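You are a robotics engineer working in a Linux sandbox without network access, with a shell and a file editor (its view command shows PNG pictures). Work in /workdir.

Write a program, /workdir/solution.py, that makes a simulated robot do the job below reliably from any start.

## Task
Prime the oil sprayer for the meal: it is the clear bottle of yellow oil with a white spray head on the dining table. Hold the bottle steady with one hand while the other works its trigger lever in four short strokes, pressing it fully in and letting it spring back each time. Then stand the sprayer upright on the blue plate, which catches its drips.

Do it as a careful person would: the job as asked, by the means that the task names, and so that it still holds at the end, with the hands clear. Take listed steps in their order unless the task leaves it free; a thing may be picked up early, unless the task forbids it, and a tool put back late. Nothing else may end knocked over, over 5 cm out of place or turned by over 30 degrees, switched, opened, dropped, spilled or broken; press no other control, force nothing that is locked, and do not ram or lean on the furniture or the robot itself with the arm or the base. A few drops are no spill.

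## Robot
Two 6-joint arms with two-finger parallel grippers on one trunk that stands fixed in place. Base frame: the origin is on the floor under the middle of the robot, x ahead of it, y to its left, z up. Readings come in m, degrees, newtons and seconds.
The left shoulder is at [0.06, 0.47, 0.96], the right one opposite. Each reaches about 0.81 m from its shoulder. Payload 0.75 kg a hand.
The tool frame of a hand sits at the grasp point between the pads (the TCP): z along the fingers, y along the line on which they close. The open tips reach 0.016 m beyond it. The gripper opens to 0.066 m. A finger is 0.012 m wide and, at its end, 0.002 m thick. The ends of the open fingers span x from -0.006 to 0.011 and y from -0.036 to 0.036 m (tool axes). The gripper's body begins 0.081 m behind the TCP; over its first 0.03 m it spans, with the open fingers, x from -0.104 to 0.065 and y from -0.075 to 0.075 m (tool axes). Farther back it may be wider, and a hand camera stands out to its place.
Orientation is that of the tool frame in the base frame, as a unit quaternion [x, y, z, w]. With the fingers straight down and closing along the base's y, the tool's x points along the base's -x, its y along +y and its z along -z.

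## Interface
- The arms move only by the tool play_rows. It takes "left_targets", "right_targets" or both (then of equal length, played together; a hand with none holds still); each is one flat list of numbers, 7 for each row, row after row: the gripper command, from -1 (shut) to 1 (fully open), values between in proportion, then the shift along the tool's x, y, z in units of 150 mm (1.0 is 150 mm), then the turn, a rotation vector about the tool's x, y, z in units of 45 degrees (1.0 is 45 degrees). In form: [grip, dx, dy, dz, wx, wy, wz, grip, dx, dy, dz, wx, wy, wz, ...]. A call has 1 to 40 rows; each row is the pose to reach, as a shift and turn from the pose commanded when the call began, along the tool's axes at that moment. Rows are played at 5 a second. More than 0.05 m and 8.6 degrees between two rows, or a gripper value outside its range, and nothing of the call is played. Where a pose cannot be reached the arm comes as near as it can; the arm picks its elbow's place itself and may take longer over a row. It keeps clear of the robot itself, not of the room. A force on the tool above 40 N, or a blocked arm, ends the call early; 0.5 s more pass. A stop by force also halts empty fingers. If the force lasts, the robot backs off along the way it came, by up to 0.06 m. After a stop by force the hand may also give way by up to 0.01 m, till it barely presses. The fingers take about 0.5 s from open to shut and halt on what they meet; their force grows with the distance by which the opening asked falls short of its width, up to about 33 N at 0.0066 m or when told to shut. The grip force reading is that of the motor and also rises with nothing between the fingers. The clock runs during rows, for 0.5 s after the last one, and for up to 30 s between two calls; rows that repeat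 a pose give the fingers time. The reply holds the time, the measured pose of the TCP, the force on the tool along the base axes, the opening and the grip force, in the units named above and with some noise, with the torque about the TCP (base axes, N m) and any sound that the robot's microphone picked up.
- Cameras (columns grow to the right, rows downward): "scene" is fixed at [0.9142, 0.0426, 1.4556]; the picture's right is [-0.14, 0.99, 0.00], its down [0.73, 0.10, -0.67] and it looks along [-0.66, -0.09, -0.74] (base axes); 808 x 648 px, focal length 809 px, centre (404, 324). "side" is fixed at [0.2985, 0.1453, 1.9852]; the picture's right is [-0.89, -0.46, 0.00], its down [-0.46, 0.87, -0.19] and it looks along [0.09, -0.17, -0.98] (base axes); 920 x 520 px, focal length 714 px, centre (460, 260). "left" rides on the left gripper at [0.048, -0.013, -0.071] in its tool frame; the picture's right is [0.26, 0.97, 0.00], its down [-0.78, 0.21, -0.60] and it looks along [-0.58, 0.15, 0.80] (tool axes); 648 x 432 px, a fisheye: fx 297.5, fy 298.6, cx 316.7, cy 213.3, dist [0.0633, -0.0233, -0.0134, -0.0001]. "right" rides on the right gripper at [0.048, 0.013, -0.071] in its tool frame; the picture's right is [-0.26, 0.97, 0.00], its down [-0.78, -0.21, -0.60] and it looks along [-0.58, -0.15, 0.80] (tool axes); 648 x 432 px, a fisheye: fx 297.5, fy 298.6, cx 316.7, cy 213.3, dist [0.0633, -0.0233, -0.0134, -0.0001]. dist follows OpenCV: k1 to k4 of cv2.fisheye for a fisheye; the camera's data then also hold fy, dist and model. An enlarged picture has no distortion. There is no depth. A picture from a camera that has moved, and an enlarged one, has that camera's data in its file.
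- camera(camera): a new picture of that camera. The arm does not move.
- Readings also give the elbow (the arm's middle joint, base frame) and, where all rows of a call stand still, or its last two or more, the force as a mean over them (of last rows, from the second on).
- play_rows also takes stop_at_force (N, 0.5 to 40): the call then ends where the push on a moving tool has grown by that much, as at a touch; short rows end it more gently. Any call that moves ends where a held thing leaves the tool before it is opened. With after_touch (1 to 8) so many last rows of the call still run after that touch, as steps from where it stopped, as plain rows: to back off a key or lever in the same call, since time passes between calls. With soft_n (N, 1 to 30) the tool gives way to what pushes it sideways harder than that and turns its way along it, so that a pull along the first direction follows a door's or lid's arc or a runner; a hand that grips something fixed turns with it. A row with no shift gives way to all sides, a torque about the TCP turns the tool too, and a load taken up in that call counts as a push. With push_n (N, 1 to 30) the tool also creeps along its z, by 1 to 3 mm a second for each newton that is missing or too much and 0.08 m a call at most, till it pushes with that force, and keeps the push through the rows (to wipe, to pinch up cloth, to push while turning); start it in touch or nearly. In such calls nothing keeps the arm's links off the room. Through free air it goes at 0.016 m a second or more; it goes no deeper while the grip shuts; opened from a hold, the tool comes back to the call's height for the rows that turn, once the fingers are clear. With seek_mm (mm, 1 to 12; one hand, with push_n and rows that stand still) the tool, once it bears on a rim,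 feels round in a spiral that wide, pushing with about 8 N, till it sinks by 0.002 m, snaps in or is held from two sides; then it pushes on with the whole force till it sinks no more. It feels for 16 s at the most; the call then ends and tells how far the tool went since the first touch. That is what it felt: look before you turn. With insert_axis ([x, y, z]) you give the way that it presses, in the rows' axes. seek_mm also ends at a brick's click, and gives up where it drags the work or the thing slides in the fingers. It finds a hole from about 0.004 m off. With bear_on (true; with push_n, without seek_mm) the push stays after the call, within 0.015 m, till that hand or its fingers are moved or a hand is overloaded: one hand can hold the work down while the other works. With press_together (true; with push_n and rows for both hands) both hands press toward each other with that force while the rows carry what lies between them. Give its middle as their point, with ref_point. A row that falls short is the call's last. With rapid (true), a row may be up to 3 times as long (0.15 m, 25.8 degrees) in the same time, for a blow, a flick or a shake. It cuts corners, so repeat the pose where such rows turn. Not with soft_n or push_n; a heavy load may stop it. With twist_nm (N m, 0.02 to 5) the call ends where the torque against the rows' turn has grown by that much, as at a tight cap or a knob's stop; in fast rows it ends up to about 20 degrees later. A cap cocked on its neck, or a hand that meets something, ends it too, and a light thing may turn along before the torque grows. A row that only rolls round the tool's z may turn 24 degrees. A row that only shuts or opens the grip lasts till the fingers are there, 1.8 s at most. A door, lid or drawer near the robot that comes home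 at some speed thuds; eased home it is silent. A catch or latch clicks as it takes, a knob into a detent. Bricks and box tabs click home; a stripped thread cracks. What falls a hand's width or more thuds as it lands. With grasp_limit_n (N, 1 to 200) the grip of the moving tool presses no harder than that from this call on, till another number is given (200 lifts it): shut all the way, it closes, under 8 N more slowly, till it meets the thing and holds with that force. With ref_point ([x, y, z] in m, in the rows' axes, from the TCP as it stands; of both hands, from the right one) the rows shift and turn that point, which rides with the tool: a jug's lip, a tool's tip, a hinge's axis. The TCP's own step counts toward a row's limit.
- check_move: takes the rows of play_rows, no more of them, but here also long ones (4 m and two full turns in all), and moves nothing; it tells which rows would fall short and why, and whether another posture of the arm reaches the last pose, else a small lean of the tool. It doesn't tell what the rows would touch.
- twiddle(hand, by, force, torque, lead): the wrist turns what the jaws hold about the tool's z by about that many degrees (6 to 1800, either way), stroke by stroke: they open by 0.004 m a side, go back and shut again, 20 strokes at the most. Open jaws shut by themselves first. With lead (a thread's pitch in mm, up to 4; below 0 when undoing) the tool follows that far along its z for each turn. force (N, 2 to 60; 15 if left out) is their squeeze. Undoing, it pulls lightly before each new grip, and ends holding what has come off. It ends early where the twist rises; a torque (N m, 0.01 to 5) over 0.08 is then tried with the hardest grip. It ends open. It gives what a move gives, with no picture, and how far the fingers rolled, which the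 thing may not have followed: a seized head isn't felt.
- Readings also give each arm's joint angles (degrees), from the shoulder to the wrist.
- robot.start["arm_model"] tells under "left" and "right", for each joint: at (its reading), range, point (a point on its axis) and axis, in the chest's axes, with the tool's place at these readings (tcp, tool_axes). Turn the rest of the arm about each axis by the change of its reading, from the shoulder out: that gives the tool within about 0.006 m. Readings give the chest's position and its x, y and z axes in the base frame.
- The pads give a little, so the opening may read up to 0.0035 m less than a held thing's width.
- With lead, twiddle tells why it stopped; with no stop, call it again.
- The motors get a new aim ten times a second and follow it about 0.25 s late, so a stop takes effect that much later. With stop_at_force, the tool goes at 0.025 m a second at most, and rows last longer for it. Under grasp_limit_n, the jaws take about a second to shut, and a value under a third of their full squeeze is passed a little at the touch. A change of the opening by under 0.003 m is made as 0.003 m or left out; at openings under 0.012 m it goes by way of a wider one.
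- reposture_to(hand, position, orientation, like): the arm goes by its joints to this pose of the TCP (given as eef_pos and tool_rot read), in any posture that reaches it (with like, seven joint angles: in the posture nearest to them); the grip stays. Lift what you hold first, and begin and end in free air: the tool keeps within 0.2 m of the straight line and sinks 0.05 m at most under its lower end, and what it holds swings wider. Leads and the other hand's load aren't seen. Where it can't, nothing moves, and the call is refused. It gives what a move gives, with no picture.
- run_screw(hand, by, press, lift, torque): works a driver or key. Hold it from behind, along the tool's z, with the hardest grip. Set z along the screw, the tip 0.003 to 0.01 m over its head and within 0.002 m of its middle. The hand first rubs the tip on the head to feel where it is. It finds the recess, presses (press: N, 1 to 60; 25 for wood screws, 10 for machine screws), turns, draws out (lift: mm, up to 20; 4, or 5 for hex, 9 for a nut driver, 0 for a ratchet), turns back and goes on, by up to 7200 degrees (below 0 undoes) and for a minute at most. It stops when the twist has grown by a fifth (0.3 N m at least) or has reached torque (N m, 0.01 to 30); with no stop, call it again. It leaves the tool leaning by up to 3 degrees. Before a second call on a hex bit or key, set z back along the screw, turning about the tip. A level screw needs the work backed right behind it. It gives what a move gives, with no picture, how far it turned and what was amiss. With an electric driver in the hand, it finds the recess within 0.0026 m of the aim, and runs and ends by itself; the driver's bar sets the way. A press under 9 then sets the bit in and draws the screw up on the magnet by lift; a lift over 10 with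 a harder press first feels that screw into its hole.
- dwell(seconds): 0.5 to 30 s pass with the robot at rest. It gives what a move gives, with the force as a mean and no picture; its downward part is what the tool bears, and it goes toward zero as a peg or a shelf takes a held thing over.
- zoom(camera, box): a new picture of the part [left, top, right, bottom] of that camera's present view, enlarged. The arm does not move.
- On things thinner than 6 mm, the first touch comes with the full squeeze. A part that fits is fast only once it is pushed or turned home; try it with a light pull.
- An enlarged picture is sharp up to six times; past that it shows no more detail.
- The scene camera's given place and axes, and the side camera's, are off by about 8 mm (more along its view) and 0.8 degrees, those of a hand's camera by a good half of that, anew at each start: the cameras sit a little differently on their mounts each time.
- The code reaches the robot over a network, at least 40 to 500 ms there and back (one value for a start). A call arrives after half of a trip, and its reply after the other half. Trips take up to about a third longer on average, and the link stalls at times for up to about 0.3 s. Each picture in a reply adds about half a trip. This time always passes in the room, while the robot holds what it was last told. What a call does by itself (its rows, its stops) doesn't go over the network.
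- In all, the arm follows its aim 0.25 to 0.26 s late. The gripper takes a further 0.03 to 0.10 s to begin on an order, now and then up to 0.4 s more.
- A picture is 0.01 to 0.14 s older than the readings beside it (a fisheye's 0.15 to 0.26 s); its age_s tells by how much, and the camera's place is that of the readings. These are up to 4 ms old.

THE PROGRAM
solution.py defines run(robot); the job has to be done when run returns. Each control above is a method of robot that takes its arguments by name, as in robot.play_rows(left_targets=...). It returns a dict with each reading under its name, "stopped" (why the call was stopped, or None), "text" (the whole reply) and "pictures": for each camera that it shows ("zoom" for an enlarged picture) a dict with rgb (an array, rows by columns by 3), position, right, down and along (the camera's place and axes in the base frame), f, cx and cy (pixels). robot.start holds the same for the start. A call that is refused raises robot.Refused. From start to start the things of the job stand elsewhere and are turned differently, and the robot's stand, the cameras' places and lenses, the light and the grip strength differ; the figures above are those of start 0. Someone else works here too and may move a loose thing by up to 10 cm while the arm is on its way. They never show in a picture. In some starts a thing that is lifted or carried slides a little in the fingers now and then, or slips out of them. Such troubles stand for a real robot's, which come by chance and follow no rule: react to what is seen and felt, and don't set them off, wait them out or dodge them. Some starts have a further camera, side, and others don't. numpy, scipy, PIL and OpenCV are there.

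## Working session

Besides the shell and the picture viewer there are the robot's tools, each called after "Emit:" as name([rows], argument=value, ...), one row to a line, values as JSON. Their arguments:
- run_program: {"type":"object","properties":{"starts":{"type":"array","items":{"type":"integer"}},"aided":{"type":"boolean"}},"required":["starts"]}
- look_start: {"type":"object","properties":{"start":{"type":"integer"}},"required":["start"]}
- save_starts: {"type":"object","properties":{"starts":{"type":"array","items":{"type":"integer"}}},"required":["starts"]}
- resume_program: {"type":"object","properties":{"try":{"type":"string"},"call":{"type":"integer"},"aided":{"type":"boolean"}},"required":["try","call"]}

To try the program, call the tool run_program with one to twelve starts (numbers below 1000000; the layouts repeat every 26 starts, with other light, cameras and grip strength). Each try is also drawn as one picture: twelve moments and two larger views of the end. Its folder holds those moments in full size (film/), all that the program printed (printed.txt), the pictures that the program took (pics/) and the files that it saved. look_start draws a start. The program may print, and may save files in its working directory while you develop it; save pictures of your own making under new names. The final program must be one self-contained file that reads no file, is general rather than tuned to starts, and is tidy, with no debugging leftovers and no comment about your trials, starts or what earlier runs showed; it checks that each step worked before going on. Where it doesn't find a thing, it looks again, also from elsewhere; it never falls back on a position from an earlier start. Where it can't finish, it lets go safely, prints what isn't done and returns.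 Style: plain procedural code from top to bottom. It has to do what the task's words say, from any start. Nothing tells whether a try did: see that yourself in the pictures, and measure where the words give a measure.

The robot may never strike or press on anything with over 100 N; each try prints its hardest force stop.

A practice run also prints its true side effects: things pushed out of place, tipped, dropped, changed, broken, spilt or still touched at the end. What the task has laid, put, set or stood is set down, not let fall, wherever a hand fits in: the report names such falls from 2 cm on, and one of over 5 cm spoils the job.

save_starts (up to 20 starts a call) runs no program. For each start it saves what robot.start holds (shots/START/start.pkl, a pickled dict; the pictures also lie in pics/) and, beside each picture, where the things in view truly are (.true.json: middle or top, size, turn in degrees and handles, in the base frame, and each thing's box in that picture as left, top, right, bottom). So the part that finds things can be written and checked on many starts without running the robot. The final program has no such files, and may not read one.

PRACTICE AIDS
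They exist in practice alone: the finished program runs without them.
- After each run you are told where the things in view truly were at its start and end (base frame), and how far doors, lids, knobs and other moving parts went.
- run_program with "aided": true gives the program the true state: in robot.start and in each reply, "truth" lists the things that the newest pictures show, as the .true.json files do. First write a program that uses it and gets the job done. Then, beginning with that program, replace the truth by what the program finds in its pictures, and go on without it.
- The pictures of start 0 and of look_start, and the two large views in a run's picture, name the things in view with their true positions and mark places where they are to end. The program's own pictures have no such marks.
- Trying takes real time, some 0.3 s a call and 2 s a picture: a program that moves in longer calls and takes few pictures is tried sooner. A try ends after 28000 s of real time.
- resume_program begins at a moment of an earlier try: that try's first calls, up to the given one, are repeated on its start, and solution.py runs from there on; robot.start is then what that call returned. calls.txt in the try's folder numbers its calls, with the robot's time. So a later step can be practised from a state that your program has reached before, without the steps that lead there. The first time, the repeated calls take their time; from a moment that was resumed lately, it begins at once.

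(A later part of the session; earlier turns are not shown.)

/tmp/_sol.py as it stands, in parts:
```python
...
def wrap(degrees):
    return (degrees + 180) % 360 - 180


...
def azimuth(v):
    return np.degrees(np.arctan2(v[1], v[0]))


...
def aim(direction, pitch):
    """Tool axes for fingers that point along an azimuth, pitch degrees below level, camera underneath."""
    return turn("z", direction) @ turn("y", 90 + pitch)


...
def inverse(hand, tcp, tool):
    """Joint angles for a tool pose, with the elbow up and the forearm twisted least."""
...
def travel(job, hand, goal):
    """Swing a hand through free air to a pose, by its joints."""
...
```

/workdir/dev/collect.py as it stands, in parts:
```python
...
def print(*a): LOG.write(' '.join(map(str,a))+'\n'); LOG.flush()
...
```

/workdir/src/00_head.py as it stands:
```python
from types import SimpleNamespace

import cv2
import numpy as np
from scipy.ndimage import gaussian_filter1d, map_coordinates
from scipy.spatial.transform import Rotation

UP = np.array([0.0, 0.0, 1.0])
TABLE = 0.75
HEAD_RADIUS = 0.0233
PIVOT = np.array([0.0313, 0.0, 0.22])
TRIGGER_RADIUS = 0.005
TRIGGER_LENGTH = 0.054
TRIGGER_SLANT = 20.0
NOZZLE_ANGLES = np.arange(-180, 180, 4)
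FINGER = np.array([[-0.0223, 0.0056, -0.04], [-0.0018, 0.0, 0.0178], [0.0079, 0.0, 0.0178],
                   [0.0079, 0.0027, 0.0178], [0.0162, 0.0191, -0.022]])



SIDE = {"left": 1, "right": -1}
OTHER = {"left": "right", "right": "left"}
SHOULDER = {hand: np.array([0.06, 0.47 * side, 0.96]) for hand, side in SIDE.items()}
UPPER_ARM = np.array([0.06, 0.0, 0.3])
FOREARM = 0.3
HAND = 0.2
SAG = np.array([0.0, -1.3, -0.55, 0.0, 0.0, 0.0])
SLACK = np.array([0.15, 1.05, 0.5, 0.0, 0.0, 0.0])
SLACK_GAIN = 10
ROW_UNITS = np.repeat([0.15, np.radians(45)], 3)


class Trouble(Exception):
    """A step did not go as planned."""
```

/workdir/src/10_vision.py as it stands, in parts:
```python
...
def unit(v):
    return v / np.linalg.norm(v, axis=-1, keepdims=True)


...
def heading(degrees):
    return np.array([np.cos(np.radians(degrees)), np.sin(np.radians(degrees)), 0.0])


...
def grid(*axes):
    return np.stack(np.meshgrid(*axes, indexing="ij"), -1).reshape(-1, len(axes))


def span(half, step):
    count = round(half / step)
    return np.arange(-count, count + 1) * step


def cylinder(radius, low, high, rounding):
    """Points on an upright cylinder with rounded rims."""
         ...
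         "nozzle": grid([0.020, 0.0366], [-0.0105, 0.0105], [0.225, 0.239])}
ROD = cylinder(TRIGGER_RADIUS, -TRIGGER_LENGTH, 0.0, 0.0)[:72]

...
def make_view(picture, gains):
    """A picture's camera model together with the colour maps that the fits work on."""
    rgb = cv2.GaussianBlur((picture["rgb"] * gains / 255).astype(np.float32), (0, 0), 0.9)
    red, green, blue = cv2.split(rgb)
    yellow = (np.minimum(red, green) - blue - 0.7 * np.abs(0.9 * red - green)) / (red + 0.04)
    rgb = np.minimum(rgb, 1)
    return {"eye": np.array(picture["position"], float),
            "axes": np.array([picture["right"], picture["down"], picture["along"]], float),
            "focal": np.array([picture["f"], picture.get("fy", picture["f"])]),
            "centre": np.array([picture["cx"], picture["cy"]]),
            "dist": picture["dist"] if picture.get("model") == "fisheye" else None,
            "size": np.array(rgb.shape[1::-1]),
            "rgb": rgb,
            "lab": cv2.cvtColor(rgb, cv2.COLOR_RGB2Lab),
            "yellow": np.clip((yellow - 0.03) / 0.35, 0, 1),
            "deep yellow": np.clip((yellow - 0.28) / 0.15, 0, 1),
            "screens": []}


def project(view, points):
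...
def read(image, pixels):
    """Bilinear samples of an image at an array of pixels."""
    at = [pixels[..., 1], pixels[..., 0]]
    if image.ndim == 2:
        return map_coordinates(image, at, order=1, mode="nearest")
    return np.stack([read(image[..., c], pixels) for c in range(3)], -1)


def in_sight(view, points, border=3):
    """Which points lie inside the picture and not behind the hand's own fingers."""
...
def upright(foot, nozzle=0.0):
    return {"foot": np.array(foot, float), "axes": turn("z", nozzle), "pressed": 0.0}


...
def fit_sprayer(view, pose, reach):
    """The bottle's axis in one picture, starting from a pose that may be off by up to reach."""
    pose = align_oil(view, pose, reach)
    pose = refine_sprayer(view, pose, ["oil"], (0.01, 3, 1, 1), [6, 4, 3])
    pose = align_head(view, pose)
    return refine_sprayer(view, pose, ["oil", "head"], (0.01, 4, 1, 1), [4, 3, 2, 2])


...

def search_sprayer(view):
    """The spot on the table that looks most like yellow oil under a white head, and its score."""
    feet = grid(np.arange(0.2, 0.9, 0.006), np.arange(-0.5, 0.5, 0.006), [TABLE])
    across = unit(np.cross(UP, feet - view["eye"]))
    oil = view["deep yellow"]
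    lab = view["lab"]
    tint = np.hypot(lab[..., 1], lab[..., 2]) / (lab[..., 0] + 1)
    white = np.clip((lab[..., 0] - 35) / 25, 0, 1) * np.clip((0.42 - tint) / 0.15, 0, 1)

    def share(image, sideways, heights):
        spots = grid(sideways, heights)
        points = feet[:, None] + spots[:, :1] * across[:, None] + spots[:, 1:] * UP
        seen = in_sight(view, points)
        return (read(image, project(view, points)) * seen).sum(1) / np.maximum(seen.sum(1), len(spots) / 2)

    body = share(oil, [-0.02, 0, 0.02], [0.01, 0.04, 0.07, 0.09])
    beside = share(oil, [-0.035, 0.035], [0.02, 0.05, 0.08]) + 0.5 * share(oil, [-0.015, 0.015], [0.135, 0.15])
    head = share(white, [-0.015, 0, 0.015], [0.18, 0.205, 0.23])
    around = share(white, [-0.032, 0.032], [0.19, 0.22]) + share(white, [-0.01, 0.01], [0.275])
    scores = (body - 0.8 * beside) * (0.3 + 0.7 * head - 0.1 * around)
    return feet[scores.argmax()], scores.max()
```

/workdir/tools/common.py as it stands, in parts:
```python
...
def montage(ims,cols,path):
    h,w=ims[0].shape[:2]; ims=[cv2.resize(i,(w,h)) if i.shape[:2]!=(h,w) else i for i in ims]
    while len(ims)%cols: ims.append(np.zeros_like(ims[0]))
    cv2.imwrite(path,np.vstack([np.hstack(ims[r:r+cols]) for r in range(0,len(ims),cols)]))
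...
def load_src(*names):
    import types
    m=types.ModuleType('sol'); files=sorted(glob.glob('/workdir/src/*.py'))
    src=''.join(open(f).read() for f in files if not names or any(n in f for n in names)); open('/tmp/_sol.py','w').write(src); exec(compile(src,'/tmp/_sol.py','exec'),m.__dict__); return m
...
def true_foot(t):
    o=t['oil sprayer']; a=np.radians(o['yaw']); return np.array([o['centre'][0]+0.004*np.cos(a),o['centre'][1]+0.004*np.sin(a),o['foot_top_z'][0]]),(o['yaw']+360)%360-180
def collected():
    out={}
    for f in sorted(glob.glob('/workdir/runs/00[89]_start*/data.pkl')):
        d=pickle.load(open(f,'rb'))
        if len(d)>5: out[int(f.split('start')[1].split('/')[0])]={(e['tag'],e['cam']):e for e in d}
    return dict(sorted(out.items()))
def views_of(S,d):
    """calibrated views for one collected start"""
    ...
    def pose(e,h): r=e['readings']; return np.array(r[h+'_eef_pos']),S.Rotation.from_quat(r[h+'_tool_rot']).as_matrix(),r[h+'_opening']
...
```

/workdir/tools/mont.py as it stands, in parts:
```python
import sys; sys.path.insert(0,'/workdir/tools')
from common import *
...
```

View /tmp/a.png

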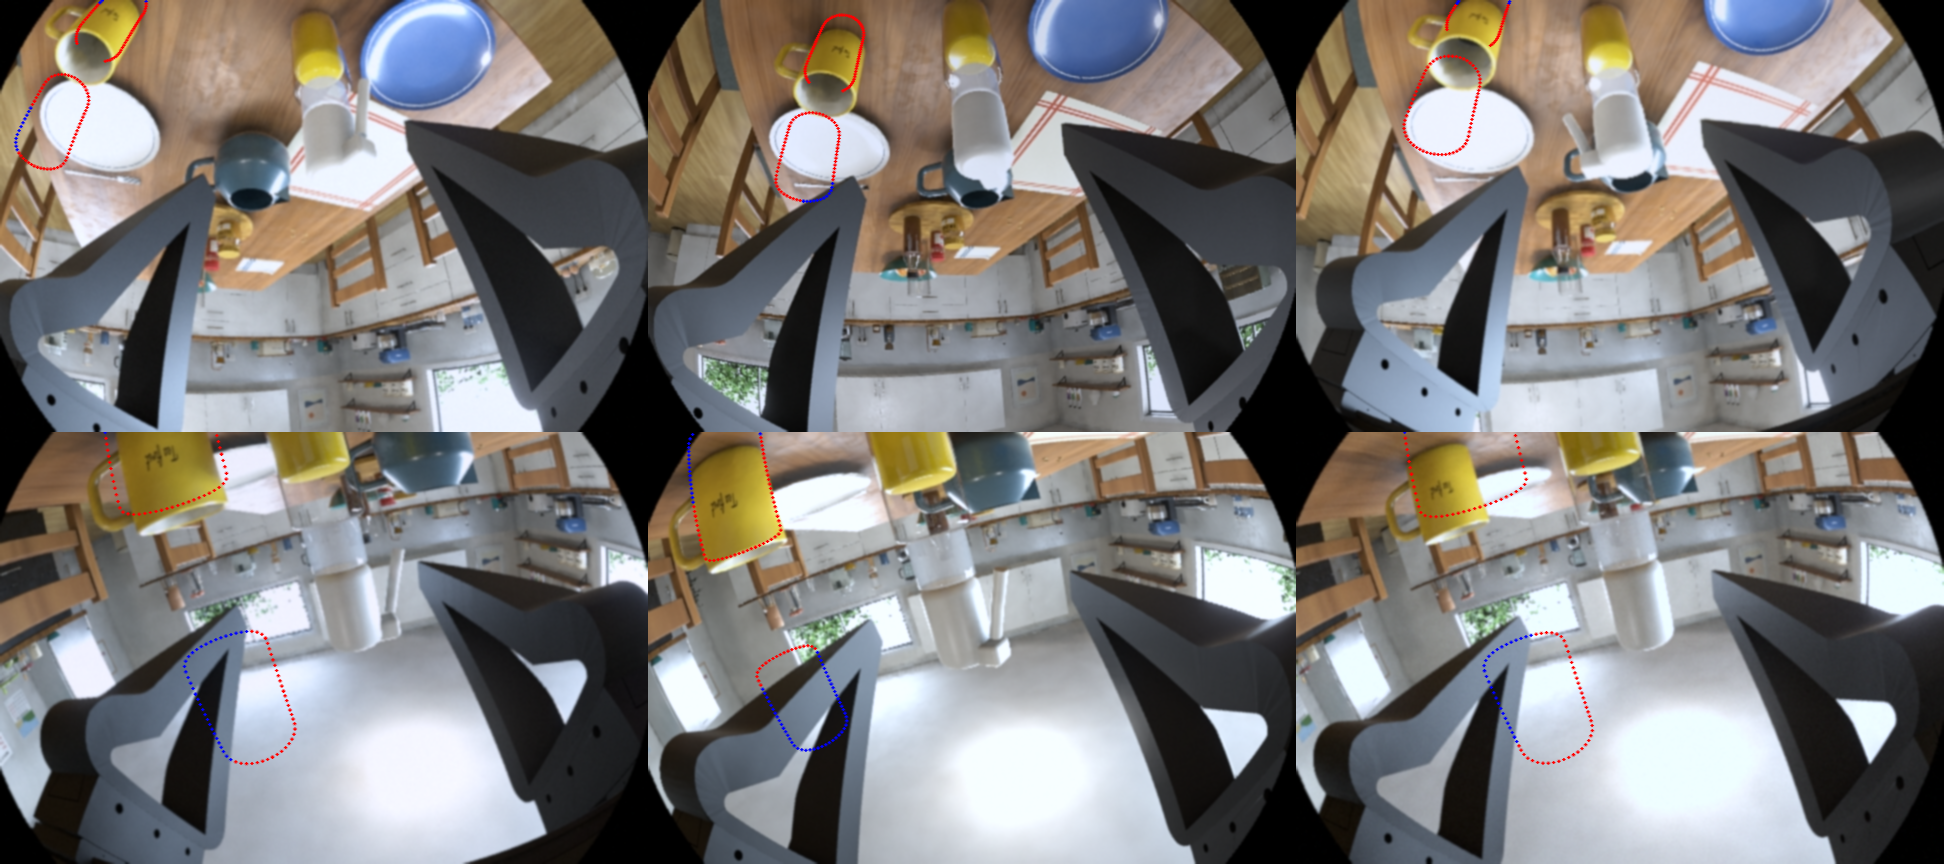

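```bash
cd /workdir && python3 - <<'E'
s=open('src/10_vision.py').read()
a=s.index('def search_sprayer(')
s=s[:a]+'''def convincing(pose):
    oil, head = (pose["quality"].get(name, 0) for name in ("oil", "head"))
    return oil > 0.45 and head > 0.3 and oil + head > 1.0


def share(view, image, spots, sideways, heights, nearer=0.0):
    """For each spot on the table, the mean of an image over a panel that stands there facing the camera."""
    across = unit(np.cross(UP, spots - view["eye"]))
    panel = grid(sideways, heights)
    points = (spots + nearer * np.cross(UP, across))[:, None] + panel[:, :1] * across[:, None] + panel[:, 1:] * UP
    seen = in_sight(view, points)
    return (read(image, project(view, points)) * seen).sum(1) / np.maximum(seen.sum(1), len(panel) / 2)


def search_sprayer(view):
    """The best fit among the spots that look like yellow oil under a white head, or None."""
    oil, lab = view["deep yellow"], view["lab"]
    tint = np.hypot(lab[..., 1], lab[..., 2]) / (lab[..., 0] + 1)
    white = np.clip((lab[..., 0] - 35) / 25, 0, 1) * np.clip((0.42 - tint) / 0.15, 0, 1)
    spots = TABLE_SPOTS[share(view, oil, TABLE_SPOTS, [0], [0.02, 0.07]) > 0.3]
    body = share(view, oil, spots, [-0.02, 0, 0.02], [0.01, 0.04, 0.07, 0.09])
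    beside = share(view, oil, spots, [-0.035, 0.035], [0.02, 0.05, 0.08]) \\
        + 0.5 * share(view, oil, spots, [-0.015, 0.015], [0.135, 0.15])
    head = share(view, white, spots, [-0.015, 0, 0.015], [0.18, 0.205, 0.23])
    scores = (body - 0.8 * beside) * (0.3 + 0.7 * head)
    fits = []
    while len(fits) < 4 and scores.max(initial=0) > 0.3:
        spot = spots[scores.argmax()]
        fits.append(fit_sprayer(view, upright(spot), 0.025))
        scores[np.linalg.norm(spots - spot, axis=1) < 0.05] = 0
    fits = [fit for fit in fits if convincing(fit) and abs(fit["foot"][2] - TABLE) < 0.06]
    return max(fits, key=lambda fit: sum(fit["quality"].values()), default=None)


# ---------------------------------------------------------------- finding the plate and the obstacles

def search_plate(view):
    """The middle of the blue plate, at the table's height, and a score from 0 to 1."""
    def ring(spots, radii):
        points = spots[:, None] + [r * heading(a) + PLATE_RIM * UP for r in radii for a in range(0, 360, 15)]
        seen = in_sight(view, points)
        return (read(view["blue"], project(view, points)) * seen).sum(1) \\
            / np.maximum(seen.sum(1), 0.6 * seen.shape[1])

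    spots = TABLE_SPOTS[::7]
    middle = spots[(ring(spots, [0.04, 0.08]) - ring(spots, [0.125])).argmax()]
    spots = middle + grid(span(0.036, 0.002), span(0.036, 0.002), [0])
    scores = ring(spots, PLATE_RADIUS - np.array([0.004, 0.018, 0.028])) \\
        - ring(spots, PLATE_RADIUS + np.array([0.004, 0.01, 0.02]))
    return spots[scores.argmax()], scores.max()


def search_obstacles(view, foot):
    """Spots where a mug, a jug or the like, as wide as OBSTACLE_RADIUS, seems to stand."""
    spots = TABLE_SPOTS[np.linalg.norm((TABLE_SPOTS - foot)[:, :2], axis=1) > 0.095][::2]
    glaze = np.maximum(view["deep yellow"], view["teal"])
    return spots[share(view, glaze, spots, [-0.022, 0, 0.022], [0.02, 0.045, 0.07], 0.033) > 0.8]
'''
s=s.replace('''            "screens": []}''','''            "blue": np.clip(((blue - green) / (blue + 0.04) - 0.14) / 0.1, 0, 1),
            "teal": np.clip(((green - red) / (green + 0.08) - 0.14) / 0.06, 0, 1) * (blue < 1.35 * green),
            "screens": []}''')
s=s.replace('''ROD = cylinder(''','''TABLE_SPOTS = grid(np.arange(0.2, 0.9, 0.006), np.arange(-0.6, 0.55, 0.006), [TABLE])
ROD = cylinder(''')
open('src/10_vision.py','w').write(s)
s=open('src/00_head.py').read()
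s=s.replace("HEAD_RADIUS =","PLATE_RADIUS = 0.105\nPLATE_RIM = 0.02\nPLATE_FLOOR = 0.008\nOBSTACLE_RADIUS = 0.04\nHEAD_RADIUS =")
open('src/00_head.py','w').write(s)
E
cat > /tmp/t2.py <<'E'
import sys,time; sys.path.insert(0,'/workdir/tools')
from common import *
S=load_src(); D=collected(); maps=[]
for i,d in D.items():
    V=views_of(S,d); T=d['stand2',[k[1] for k in d if k[0]=='stand2'][0]]['truth']; f,nz=true_foot(T); line=f'{i:2d}'; pl=np.array(T['side plate']['centre'])
    im=np.full((320,320,3),255,np.uint8); px=lambda p:(int(160-p[1]*280),int(300-(p[0]-.0)*300))
    for n,r in(('mug',.04),('tea jug',.07),('side plate',.105)):
        if n in T: cv2.circle(im,px(T[n]['centre']),int(r*290),(0,0,0),1)
    cv2.circle(im,px(f),9,(0,200,200),-1); cv2.putText(im,str(i),(5,20),0,.7,(0,0,0))
    for k,col in zip([('park','scene'),('park','left'),('park','right')]+[k for k in V if k[0]=='close'],[(0,0,255),(0,200,0),(255,0,0),(255,0,255)]):
        v=V[k]; t0=time.time(); q=S.search_sprayer(v); line+=f" |{k[0][0]}{k[1][0]} "
        if q is None: line+='      none     '
        else:
            Q=q['quality']; line+=f"e{np.linalg.norm(q['foot']-f)*100:3.0f} q{Q.get('oil',0):.2f},{Q.get('head',0):.2f}"; v=dict(v,eye=v['eye']+f-q['foot'])
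        p,sc=S.search_plate(v); line+=f" P{np.linalg.norm((p-pl)[:2])*1e3:3.0f} {sc:.2f}"
        for o in S.search_obstacles(v,f): cv2.circle(im,px(o),1,col,-1)
    print(line,flush=True); maps.append(im)
montage(maps,6,'/tmp/a.png')
E
time python3 /tmp/t2.py
```

```text
 0 |ps e  2 q0.90,0.64 P  6 0.92 |pl       none      P 12 0.94 |pr e  3 q0.83,0.47 P  2 0.50 |cr e  2 q0.75,0.45 P  3 0.51
 1 |ps e  4 q0.93,0.58 P  9 0.77 |pl e  3 q0.78,0.49 P 25 0.80 |pr e  5 q0.73,0.79 P 15 0.64 |cl e  1 q0.85,0.51 P 41 0.59
 2 |ps e  3 q0.90,0.82 P  7 0.96 |pl       none      P 19 0.83 |pr e  2 q0.90,0.80 P 10 0.59 |cr e  1 q0.79,0.77 P 22 0.75
 3 |ps e  3 q0.71,0.86 P 10 0.96 |pl       none      P 40 0.75 |pr e  1 q0.89,0.83 P 13 0.61 |cr e  1 q0.78,0.86 P 15 0.60
 4 |ps e  4 q0.89,0.47 P112 0.21 |pl       none      P 12 0.81 |pr e  3 q0.90,0.58 P  6 0.65 |cr e  2 q0.71,0.59 P  4 0.61
 5 |ps e  2 q0.79,0.63 P  8 0.92 |pl       none      P 27 0.88 |pr e  2 q0.90,0.77 P  8 0.69 |cr e  1 q0.78,0.86 P  3 0.75
 6 |ps e  3 q0.89,0.66 P  4 0.94 |pl       none      P 51 0.95 |pr e  3 q0.85,0.45 P 18 0.44 |cr e  2 q0.67,0.44 P 39 0.57
 7 |ps e  3 q0.88,0.87 P  7 0.87 |pl       none      P 34 0.85 |pr e  3 q0.81,0.60 P 14 0.65 |cr e  2 q0.74,0.55 P 15 0.75
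 8 |ps e  1 q0.92,0.60 P  6 0.90 |pl       none      P 36 0.83 |pr e  4 q0.90,0.79 P  7 0.66 |cr e  2 q0.79,0.85 P  3 0.66
 9 |ps e  4 q0.74,0.82 P  5 0.83 |pl       none      P 13 0.77 |pr       none      P 22 0.55 |cr e  2 q0.72,0.53 P 47 0.55
10 |ps e  1 q0.79,0.83 P  2 0.73 |pl       none      P 22 0.82 |pr e  3 q0.74,0.82 P  2 0.81 |cr e  1 q0.65,0.82 P  9 0.78
11 |ps e  4 q0.91,0.63 P  9 0.91 |pl       none      P 15 0.87 |pr e  3 q0.77,0.77 P 20 0.62 |cr e  2 q0.76,0.59 P 22 0.73
12 |ps e  2 q0.87,0.81 P 15 0.46 |pl       none      P 16 0.67 |pr e  4 q0.88,0.56 P 16 0.53 |cr e  3 q0.68,0.56 P  7 0.75
13 |ps e  5 q0.81,0.75 P  8 0.94 |pl e  2 q0.91,0.76 P 21 0.78 |pr e  5 q0.84,0.54 P 20 0.30 |cr e  3 q0.67,0.54 P 82 0.40
14 |ps e  1 q0.76,0.80 P  4 0.85 |pl       none      P 42 0.70 |pr e  2 q0.87,0.80 P 12 0.62 |cr e  1 q0.76,0.78 P  9 0.74
15 |ps e  3 q0.91,0.67 P  6 0.94 |pl       none      P 32 0.80 |pr e  2 q0.80,0.82 P 20 0.60 |cr e  1 q0.70,0.65 P 22 0.65
16 |ps e  2 q0.91,0.79 P  2 0.94 |pl e  5 q0.92,0.51 P 25 0.70 |pr e  2 q0.77,0.72 P 13 0.62 |cl e  5 q0.80,0.67 P 25 0.78
17 |ps e  2 q0.91,0.54 P  3 0.64 |pl       none      P  9 0.91 |pr e  4 q0.78,0.60 P  9 0.60 |cr e  3 q0.71,0.57 P 57 0.58
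18 |ps e  3 q0.87,0.80 P 12 0.83 |pl       none      P 10 0.94 |pr e  2 q0.79,0.60 P 19 0.62 |cr e  2 q0.66,0.46 P 92 0.21
19 |ps e  2 q0.91,0.65 P  2 0.91 |pl e  6 q0.91,0.60 P 15 0.85 |pr e  1 q0.83,0.71 P 16 0.68 |cl e  3 q0.86,0.63 P 20 0.70
20 |ps e  2 q0.92,0.82 P  3 0.97 |pl e  3 q0.92,0.79 P 13 0.77 |pr e  2 q0.76,0.82 P 18 0.59 |cl e  1 q0.83,0.82 P  6 0.82
21 |ps e  1 q0.70,0.71 P  6 0.83 |pl       none      P 33 0.91 |pr e  5 q0.86,0.64 P 17 0.61 |cr e  2 q0.60,0.75 P 27 0.24
22 |ps e  3 q0.90,0.73 P  9 0.91 |pl       none      P 11 0.92 |pr e  2 q0.90,0.85 P 72 0.40 |cr e  1 q0.76,0.85 P 10 0.71
real	1m34.001s
user	1m33.039s
sys	0m0.822s
```

View /tmp/a.png

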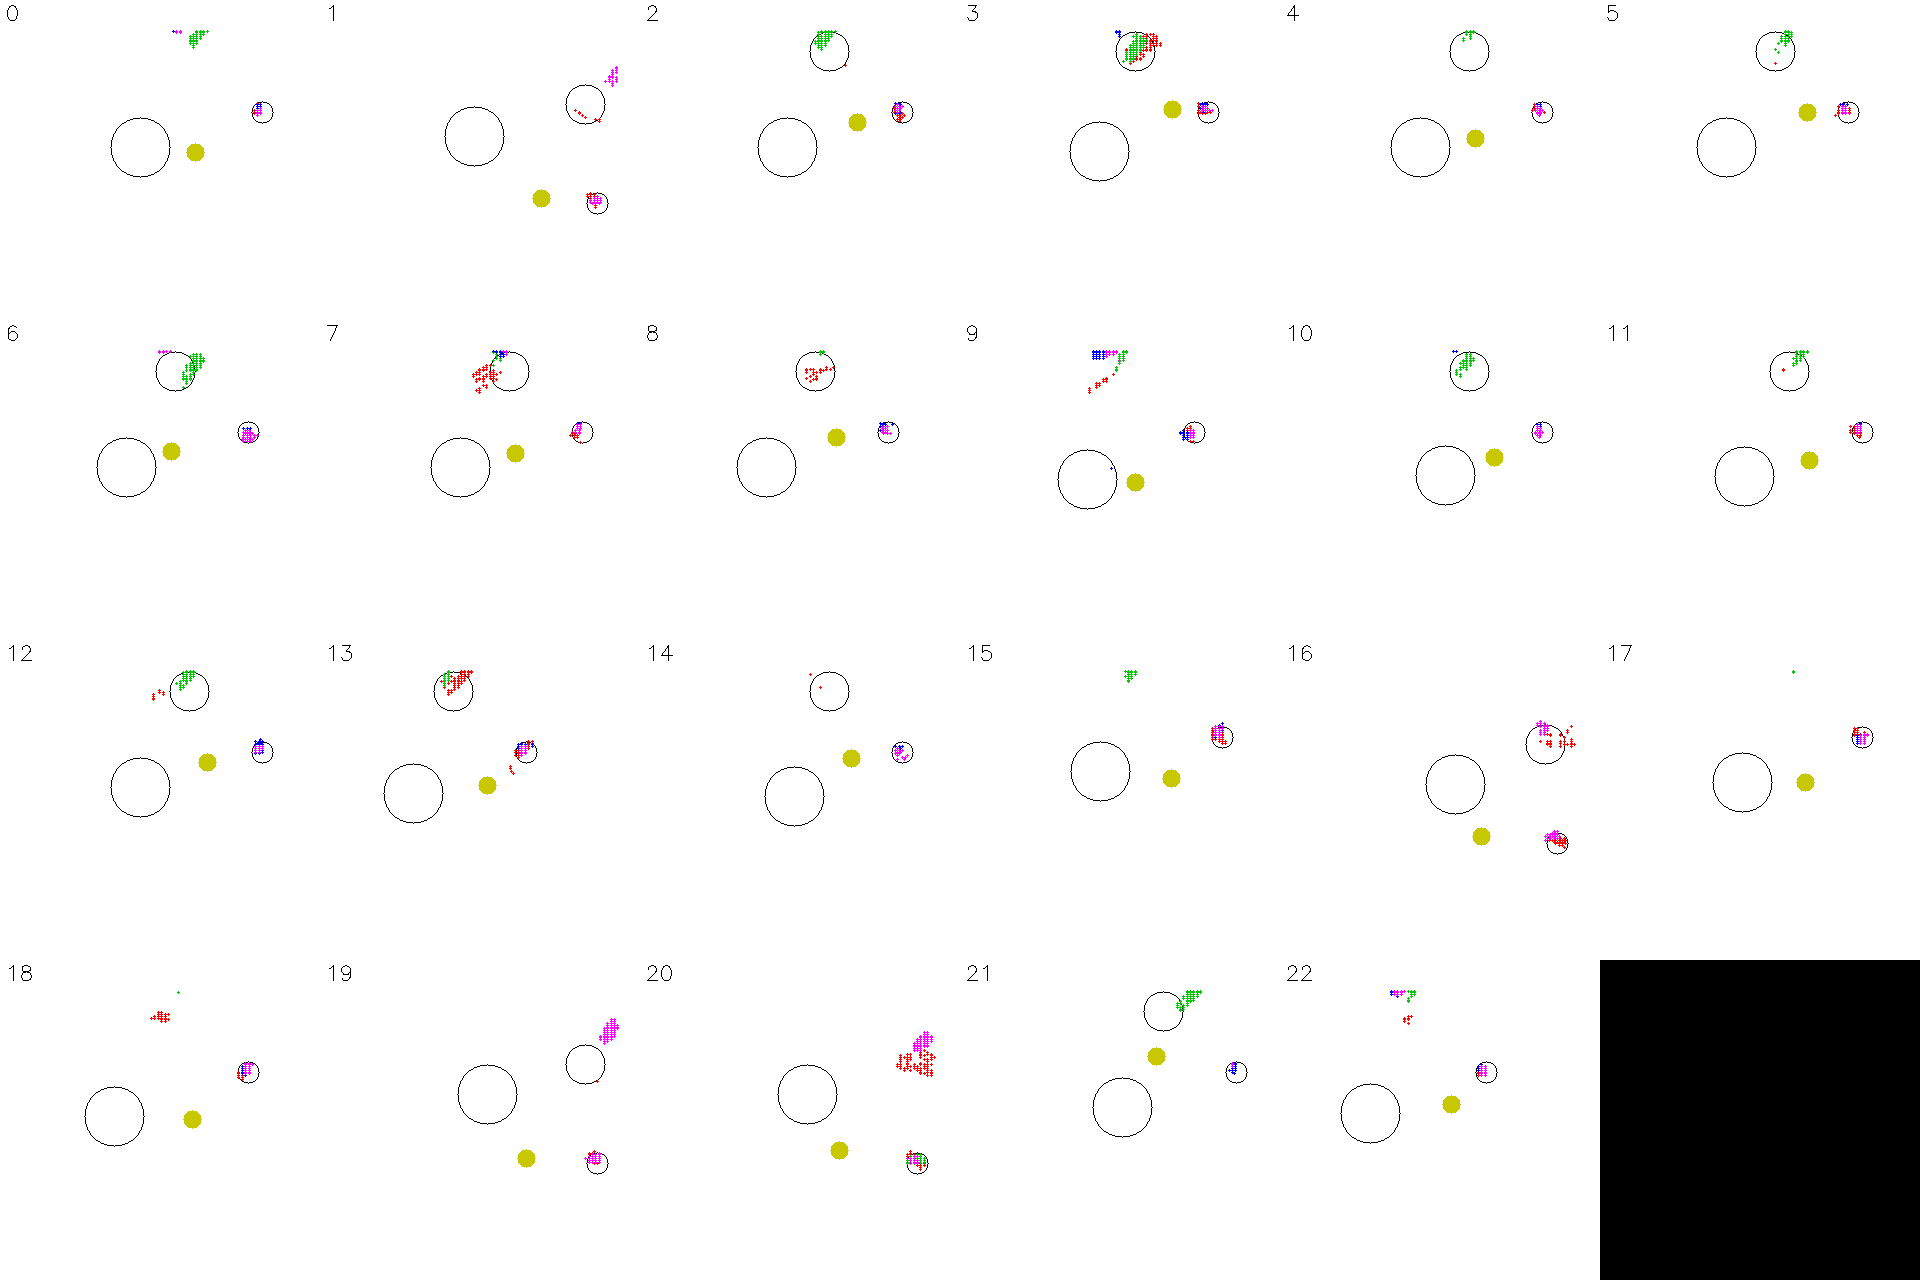

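```bash
cd /workdir
cat >> src/00_head.py <<'E'
E
python3 - <<'E'
s=open('/workdir/src/00_head.py').read()
s=s.replace('''

class Trouble''','''
PLATFORM_FRONT = 0.18
GRASP_HEIGHT = 0.112
GRASP_PITCH = 15
PRESS_HEIGHT = 0.177
PRESS_PITCH = 8
FINGER_WEDGE = 20
HOVER = 0.034
DIRECTIONS = np.arange(-150, 151, 5)
REGRASP_COST = 2.5


class Trouble''')
open('/workdir/src/00_head.py','w').write(s)
E
cat > src/30_plan.py <<'E'


# ---------------------------------------------------------------- planning

def hold_pose(foot, direction, standoff=0.0, lift=0.0):
    """The tool pose for a grasp round the glass from the side, or for a place short of it."""
    return foot + (GRASP_HEIGHT + lift) * UP - standoff * heading(direction), aim(direction, GRASP_PITCH)


def press_pose(sprayer, side, gap, standoff=0.0):
    """The tool pose that lays the side of the fingers across the trigger, gap from the bottle's axis.

    side is 1 if the nozzle points to the left of the holding hand and -1 if to its right.
    """
    return (sprayer["foot"] + sprayer["axes"] @ [gap, -side * standoff, PRESS_HEIGHT],
            sprayer["axes"] @ aim(side * (90 + FINGER_WEDGE), PRESS_PITCH))


def strain(hand, pose):
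    """A cost that grows as an arm nears its limits and is infinite beyond them."""
    stretch = np.linalg.norm(pose[0] - HAND * pose[1][:, 2] - SHOULDER[hand])
    twist, bend = np.abs(inverse(hand, *pose)[3:5])
    excess = np.array([(stretch - 0.51) / 0.07, (0.3 - stretch) / 0.1, (bend - 70) / 30, (twist - 85) / 30])
    return np.inf if excess.max() > 1 else (np.maximum(excess, 0) ** 2).sum()


def hold_cost(scene, hand, foot, direction, standoff=0.0):
    """The cost of holding the bottle at a spot, with room for the hand to come and go by standoff."""
    trail = foot - np.arange(0.04, 0.13 + standoff, 0.02)[:, None] * heading(direction)
    room = np.linalg.norm((scene.obstacles[:, None] - trail)[..., :2], axis=2).min(initial=1) - OBSTACLE_RADIUS
    if room < 0.03 or trail[-1, 0] < PLATFORM_FRONT + 0.02:
        return np.inf
    far_out = strain(hand, hold_pose(foot, direction, 1.5 * standoff, standoff)) if standoff else 0
    return max(strain(hand, hold_pose(foot, direction)), far_out) + 2 * (max(0.08 - room, 0) / 0.04) ** 2


def grasp_costs(scene, hand, foot):
    return np.array([hold_cost(scene, hand, foot, direction, 0.1) for direction in DIRECTIONS])


def way_clear(scene, hand, start, end):
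    """Whether the held bottle can go straight from one (foot, direction) to another."""
    return all(np.isfinite(hold_cost(scene, hand, start[0] + part * (end[0] - start[0]),
                                     start[1] + part * (end[1] - start[1])))
               for part in np.linspace(0.15, 0.85, 6))


def choose_station(scene, hand, side):
    """The cheapest (cost, foot, direction) at which one hand holds the bottle for the other to press."""
    best = (np.inf, None, None)
    toward = unit((scene.foot - scene.plate + 1e-6) * [1, 1, 0])
    for away in np.arange(0, max(np.linalg.norm(scene.foot - scene.plate), 0.01), 0.04):
        foot = scene.plate + away * toward
        for direction in -SIDE[hand] * np.arange(60, 131, 5):
            sprayer = upright(foot + HOVER * UP, direction + 90 * side)
            along_arm = sprayer["axes"][:, 0] @ heading(azimuth(foot - SHOULDER[OTHER[hand]]))
            cost = hold_cost(scene, hand, foot, direction) + 2 * along_arm ** 2 + (0.5 + 2 * away) * (away > 0) \
                + max(strain(OTHER[hand], press_pose(sprayer, side, *place)) for place in ((0.03,), (0.085, 0.15)))
            best = min(best, (cost, foot, direction), key=lambda station: station[0])
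    return best


def plan_grasp(scene, primed):
    """The next grasp: the one that finishes the job or, failing that, one that stands the bottle handier.

    To be primed, the bottle has to be held with its trigger to one side of the hand.
    """
    nozzles = np.arange(0, 360, 5)
    gap = np.linalg.norm((scene.plate - scene.foot)[:2])
    spots = [scene.foot] + [scene.foot + way / gap * (scene.plate - scene.foot)
                            for way in np.arange(0.05, gap - PLATE_RADIUS - 0.055, 0.05)]
    costs = {hand: np.array([grasp_costs(scene, hand, spot) for spot in spots]) for hand in SIDE}
    finishing = np.full((len(spots), len(nozzles)), np.inf)
    options = []
    for hand in SIDE:
        placing = grasp_costs(scene, hand, scene.plate)
        for side in (1, -1):
            cost, foot, direction = (0, scene.plate, DIRECTIONS[placing.argmin()]) if primed \
                else choose_station(scene, hand, side)
            askew = wrap(nozzles[:, None] - DIRECTIONS - 90 * side) * (not primed)
            total = cost + placing.min() + costs[hand][:, None] + np.where(np.abs(askew) > 10, np.inf, (askew / 12) ** 2)
            finishing = np.minimum(finishing, total.min(2))
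            options += [(value, hand, DIRECTIONS[k], foot, direction, side)
                        for k, value in enumerate(total[0, round(scene.nozzle / 5) % len(nozzles)]) if value < np.inf]
    detour = 2 * REGRASP_COST + np.abs(wrap(nozzles[:, None] - nozzles)) / 30
    finishing = np.minimum(finishing, (finishing[:, None] + detour).min(2))
    turns = DIRECTIONS - DIRECTIONS[:, None]
    for hand in SIDE:
        for spot, leaving, remaining in zip(spots, costs[hand], finishing):
            total = REGRASP_COST + costs[hand][0][:, None] + leaving + np.abs(turns) / 200 \
                + gaussian_worst(remaining)[(round(scene.nozzle / 5) + turns // 5) % len(nozzles)]
            options += [(total[i, k], hand, DIRECTIONS[i], spot, DIRECTIONS[k], None)
                        for i, k in np.argwhere(total < np.inf)]
    for cost, hand, grasp, foot, direction, side in sorted(options, key=lambda option: option[0]):
        if way_clear(scene, hand, (scene.foot, grasp), (foot, direction)):
            return SimpleNamespace(hand=hand, grasp=grasp, foot=foot, direction=direction, side=side, cost=cost)
    raise Trouble("no hand can take the sprayer where it stands")
E
sed -i 's/gaussian_worst(remaining)/maximum_filter1d(remaining, 5, mode="wrap")/' src/30_plan.py
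sed -i 's/from scipy.ndimage import gaussian_filter1d, map_coordinates/from scipy.ndimage import gaussian_filter1d, map_coordinates, maximum_filter1d/' src/00_head.py
cat > /tmp/t4.py <<'E'
import sys,time; sys.path.insert(0,'/workdir/tools')
from common import *
S=load_src(); D=collected(); rng=np.random.default_rng(0)
for i,d in D.items():
    T=d['stand2',[k[1] for k in d if k[0]=='stand2'][0]]['truth']; f,nz=true_foot(T); pl=np.array([*T['side plate']['centre'][:2],.75])
    ob=np.array([np.array([*T[n]['centre'][:2],.75])+[a,b,0] for n,r in(('mug',.015),('tea jug',.04)) if n in T for a,b in((r,0),(-r,0),(0,r),(0,-r))]).reshape(-1,3)
    sc=S.SimpleNamespace(foot=f,nozzle=nz,plate=pl,obstacles=ob); line=f'{i:2d} {f[:2].round(2)} nz {nz:4.0f}'; t0=time.time()
    for step in range(4):
        p=S.plan_grasp(sc,False); line+=f" | {p.hand[0]} g{p.grasp}->{p.direction} at {p.foot[:2].round(2)} side {p.side} c{p.cost:.1f}"
        if p.side: break
        sc.foot=p.foot; sc.nozzle+=p.direction-p.grasp
    print(line,f'{time.time()-t0:.1f}s')
E
python3 /tmp/t4.py
```

```text
 0 [ 0.49 -0.13] nz  145 | r g55->105 at [ 0.49 -0.09] side 1 c1.5 0.1s
 1 [ 0.34 -0.22] nz   -5 | l g-90->-100 at [ 0.49 -0.04] side 1 c3.4 0.2s
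 2 [ 0.59 -0.2 ] nz -109 | r g-20->95 at [0.51 0.04] side -1 c3.2 0.2s
 3 [ 0.63 -0.19] nz   89 | r g0->85 at [0.49 0.07] side 1 c1.6 0.2s
 4 [ 0.54 -0.13] nz  118 | r g30->95 at [ 0.53 -0.09] side 1 c1.8 0.1s
 5 [ 0.62 -0.17] nz  -28 | r g-30->70 at [ 0.59 -0.08] side None c8.3 | r g-15->80 at [0.55 0.01] side 1 c3.4 0.4s
 6 [ 0.56 -0.04] nz  171 | r g75->85 at [ 0.56 -0.03] side 1 c2.8 0.1s
 7 [ 0.56 -0.13] nz  -42 | r g-25->75 at [ 0.56 -0.13] side None c6.9 | r g-25->80 at [0.51 0.07] side 1 c2.3 0.2s
 8 [ 0.61 -0.13] nz  133 | r g45->80 at [0.55 0.01] side 1 c2.7 0.2s
 9 [ 0.46 -0.06] nz  -68 | r g20->110 at [ 0.46 -0.04] side -1 c1.2 0.1s
10 [ 0.54 -0.19] nz   38 | r g-40->100 at [ 0.48 -0.02] side 1 c2.6 0.1s
11 [ 0.53 -0.18] nz   11 | r g-10->15 at [ 0.52 -0.13] side None c4.1 | l g-55->-110 at [0.48 0.05] side 1 c1.3 0.3s
12 [ 0.59 -0.17] nz   45 | r g-35->80 at [0.51 0.07] side 1 c3.5 0.2s
13 [ 0.52 -0.03] nz -118 | l g-30->-105 at [0.5  0.12] side -1 c1.2 0.2s
14 [ 0.61 -0.19] nz  -62 | r g30->105 at [0.48 0.02] side -1 c1.1 0.2s
15 [ 0.54 -0.18] nz  -35 | r g-25->90 at [ 0.54 -0.13] side None c5.8 | r g-10->95 at [ 0.55 -0.09] side 1 c2.1 0.3s
16 [ 0.34 -0.15] nz  157 | l g-110->-80 at [ 0.52 -0.06] side -1 c2.4 0.1s
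17 [ 0.53 -0.16] nz  -79 | r g65->5 at [ 0.53 -0.11] side None c4.1 | l g-50->-95 at [0.52 0.06] side -1 c1.2 0.3s
18 [ 0.47 -0.11] nz   86 | r g-5->110 at [ 0.47 -0.08] side 1 c2.0 0.2s
19 [ 0.34 -0.17] nz   63 | l g-55->-80 at [ 0.38 -0.14] side None c5.1 | l g-50->-105 at [ 0.38 -0.14] side 1 c2.5 0.3s
20 [ 0.37 -0.14] nz  -87 | l g-50->-80 at [ 0.41 -0.12] side None c4.6 | r g-20->115 at [ 0.42 -0.11] side -1 c1.9 0.3s
21 [ 0.68 -0.13] nz  172 | r g50->10 at [ 0.68 -0.13] side None c4.0 | r g40->95 at [ 0.51 -0.01] side 1 c1.0 0.3s
22 [ 0.52 -0.04] nz   93 | l g0->-110 at [0.51 0.05] side 1 c3.8 0.2s
```

```bash
cd /workdir && ls src dev tools && cat src/00_head.py && sed -n '/def call/,$p' src/20_motion.py
```

```text
dev:
collect.py

src:
00_head.py
10_vision.py
20_motion.py
30_plan.py

tools:
build.sh
common.py
mont.py
from types import SimpleNamespace

import cv2
import numpy as np
from scipy.ndimage import gaussian_filter1d, map_coordinates, maximum_filter1d
from scipy.spatial.transform import Rotation

UP = np.array([0.0, 0.0, 1.0])
TABLE = 0.75
PLATE_RADIUS = 0.105
PLATE_RIM = 0.02
PLATE_FLOOR = 0.008
OBSTACLE_RADIUS = 0.04
HEAD_RADIUS = 0.0233
PIVOT = np.array([0.0313, 0.0, 0.22])
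TRIGGER_RADIUS = 0.005
TRIGGER_LENGTH = 0.054
TRIGGER_SLANT = 20.0
NOZZLE_ANGLES = np.arange(-180, 180, 4)
FINGER = np.array([[-0.0223, 0.0056, -0.04], [-0.0018, 0.0, 0.0178], [0.0079, 0.0, 0.0178],
                   [0.0079, 0.0027, 0.0178], [0.0162, 0.0191, -0.022]])



SIDE = {"left": 1, "right": -1}
OTHER = {"left": "right", "right": "left"}
SHOULDER = {hand: np.array([0.06, 0.47 * side, 0.96]) for hand, side in SIDE.items()}
UPPER_ARM = np.array([0.06, 0.0, 0.3])
FOREARM = 0.3
HAND = 0.2
SAG = np.array([0.0, -1.3, -0.55, 0.0, 0.0, 0.0])
SLACK = np.array([0.15, 1.05, 0.5, 0.0, 0.0, 0.0])
SLACK_GAIN = 10
ROW_UNITS = np.repeat([0.15, np.radians(45)], 3)

PLATFORM_FRONT = 0.18
GRASP_HEIGHT = 0.112
GRASP_PITCH = 15
PRESS_HEIGHT = 0.177
PRESS_PITCH = 8
FINGER_WEDGE = 20
HOVER = 0.034
DIRECTIONS = np.arange(-150, 151, 5)
REGRASP_COST = 2.5


class Trouble(Exception):
    """A step did not go as planned."""
def call(job, name, **arguments):
    reply = getattr(job.robot, name)(**arguments)
    if "left_eef_pos" in reply:
        job.readings = reply
    return reply


def pose_of(job, hand):
    return (np.array(job.readings[hand + "_eef_pos"]),
            Rotation.from_quat(job.readings[hand + "_tool_rot"]).as_matrix())


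def rotation_vector(matrix):
    return Rotation.from_matrix(matrix).as_rotvec()


def pose_error(job, hand, goal):
    """The shift and the turn (rotation vector) that would take a hand to a goal pose."""
    tcp, tool = pose_of(job, hand)
    return np.array([goal[0] - tcp, rotation_vector(goal[1] @ tool.T)])


def travel(job, hand, goal):
    """Swing a hand through free air to a pose, by its joints."""
    joints = inverse(hand, *goal)
    slack = np.clip(SLACK_GAIN * (joints - inverse(hand, *pose_of(job, hand))), -SLACK, SLACK)
    tcp, tool = forward(hand, joints + SAG + slack)
    mirror = -SIDE[hand]
    like = np.insert(joints * [mirror, 1, 1, mirror, 1, mirror], 2, 0)
    reply = call(job, "reposture_to", hand=hand, position=tcp.tolist(), like=like.tolist(),
                 orientation=Rotation.from_matrix(tool).as_quat().tolist())
    job.slack[hand] = slack
    if reply["stopped"]:
        raise Trouble(f"the {hand} arm was stopped on its way: {reply['stopped']}")


def command_path(job, hand, goal, load, count):
    """Shifts and turns, in the tool's axes, that carry a hand straight to a goal in count steps.

    Friction leaves every joint some slack, so each is led by that much the way it has to go.
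    load is a further shift and turn of the command, to bear a force. Also returns the joints' aim.
    """
    (tcp, tool), (shift, twist) = pose_of(job, hand), pose_error(job, hand, goal)
    joints, slack = inverse(hand, tcp, tool), job.slack[hand]
    origin, axes = forward(hand, joints + SAG + slack)
    path = []
    for phase in np.linspace(0, 1, count + 1)[1:]:
        part = phase - 0.1 * np.sin(2 * np.pi * phase)
        before, joints = joints, inverse(hand, tcp + part * shift, spin(part * twist) @ tool)
        slack = np.clip(slack + SLACK_GAIN * (joints - before), -SLACK, SLACK)
        place, attitude = forward(hand, joints + SAG + slack)
        path.append([*((place + part * load[0] - origin) @ axes),
                     *rotation_vector(axes.T @ spin(part * load[1]) @ attitude)])
    return np.array(path + path[-1:]) / ROW_UNITS, joints + slack


def drive(job, goals, speed=0.1, loads=None):
    """Play one straight move of each hand in goals and return why it was stopped, if it was."""
    loads = {hand: (loads or {}).get(hand, np.zeros((2, 3))) for hand in goals}
    length = max(np.linalg.norm(shift) + 0.2 * np.linalg.norm(twist)
                 for shift, twist in (pose_error(job, hand, goals[hand]) + loads[hand] for hand in goals))
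    for count in range(int(np.clip(np.ceil(5 * length / speed), 2, 39)), 40):
        paths = {hand: command_path(job, hand, goals[hand], loads[hand], count) for hand in goals}
        steps = np.concatenate([np.diff(path, axis=0, prepend=0) for path, _ in paths.values()])
        if (np.linalg.norm(steps.reshape(-1, 2, 3), axis=2) < [0.32, 0.18]).all():
            break
    reply = call(job, "play_rows", **{hand + "_targets": np.insert(path, 0, job.grip[hand], 1).ravel().tolist()
                                      for hand, (path, _) in paths.items()})
    for hand, (_, joints) in paths.items():
        job.slack[hand] = np.clip(joints - inverse(hand, *pose_of(job, hand)), -SLACK, SLACK)
    return reply["stopped"]


def move(job, goals, speed=0.1, tolerance=0.003):
    """Move in a straight line and correct until the readings show each hand at its goal."""
    for _ in range(5):
        stopped = drive(job, goals, speed)
        if stopped:
            raise Trouble(f"a move was stopped: {stopped}")
        goals = {hand: goal for hand, goal in goals.items()
                 if np.linalg.norm(pose_error(job, hand, goal)[0]) > tolerance}
        if not goals:
            return
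    for hand, goal in goals.items():
        if np.linalg.norm(pose_error(job, hand, goal)[0]) > tolerance + 0.01:
            raise Trouble(f"the {hand} hand does not get to its goal")


def set_grip(job, hand, grip):
    job.grip[hand] = grip
    call(job, "play_rows", **{hand + "_targets": [grip, 0, 0, 0, 0, 0, 0] * 4})
```

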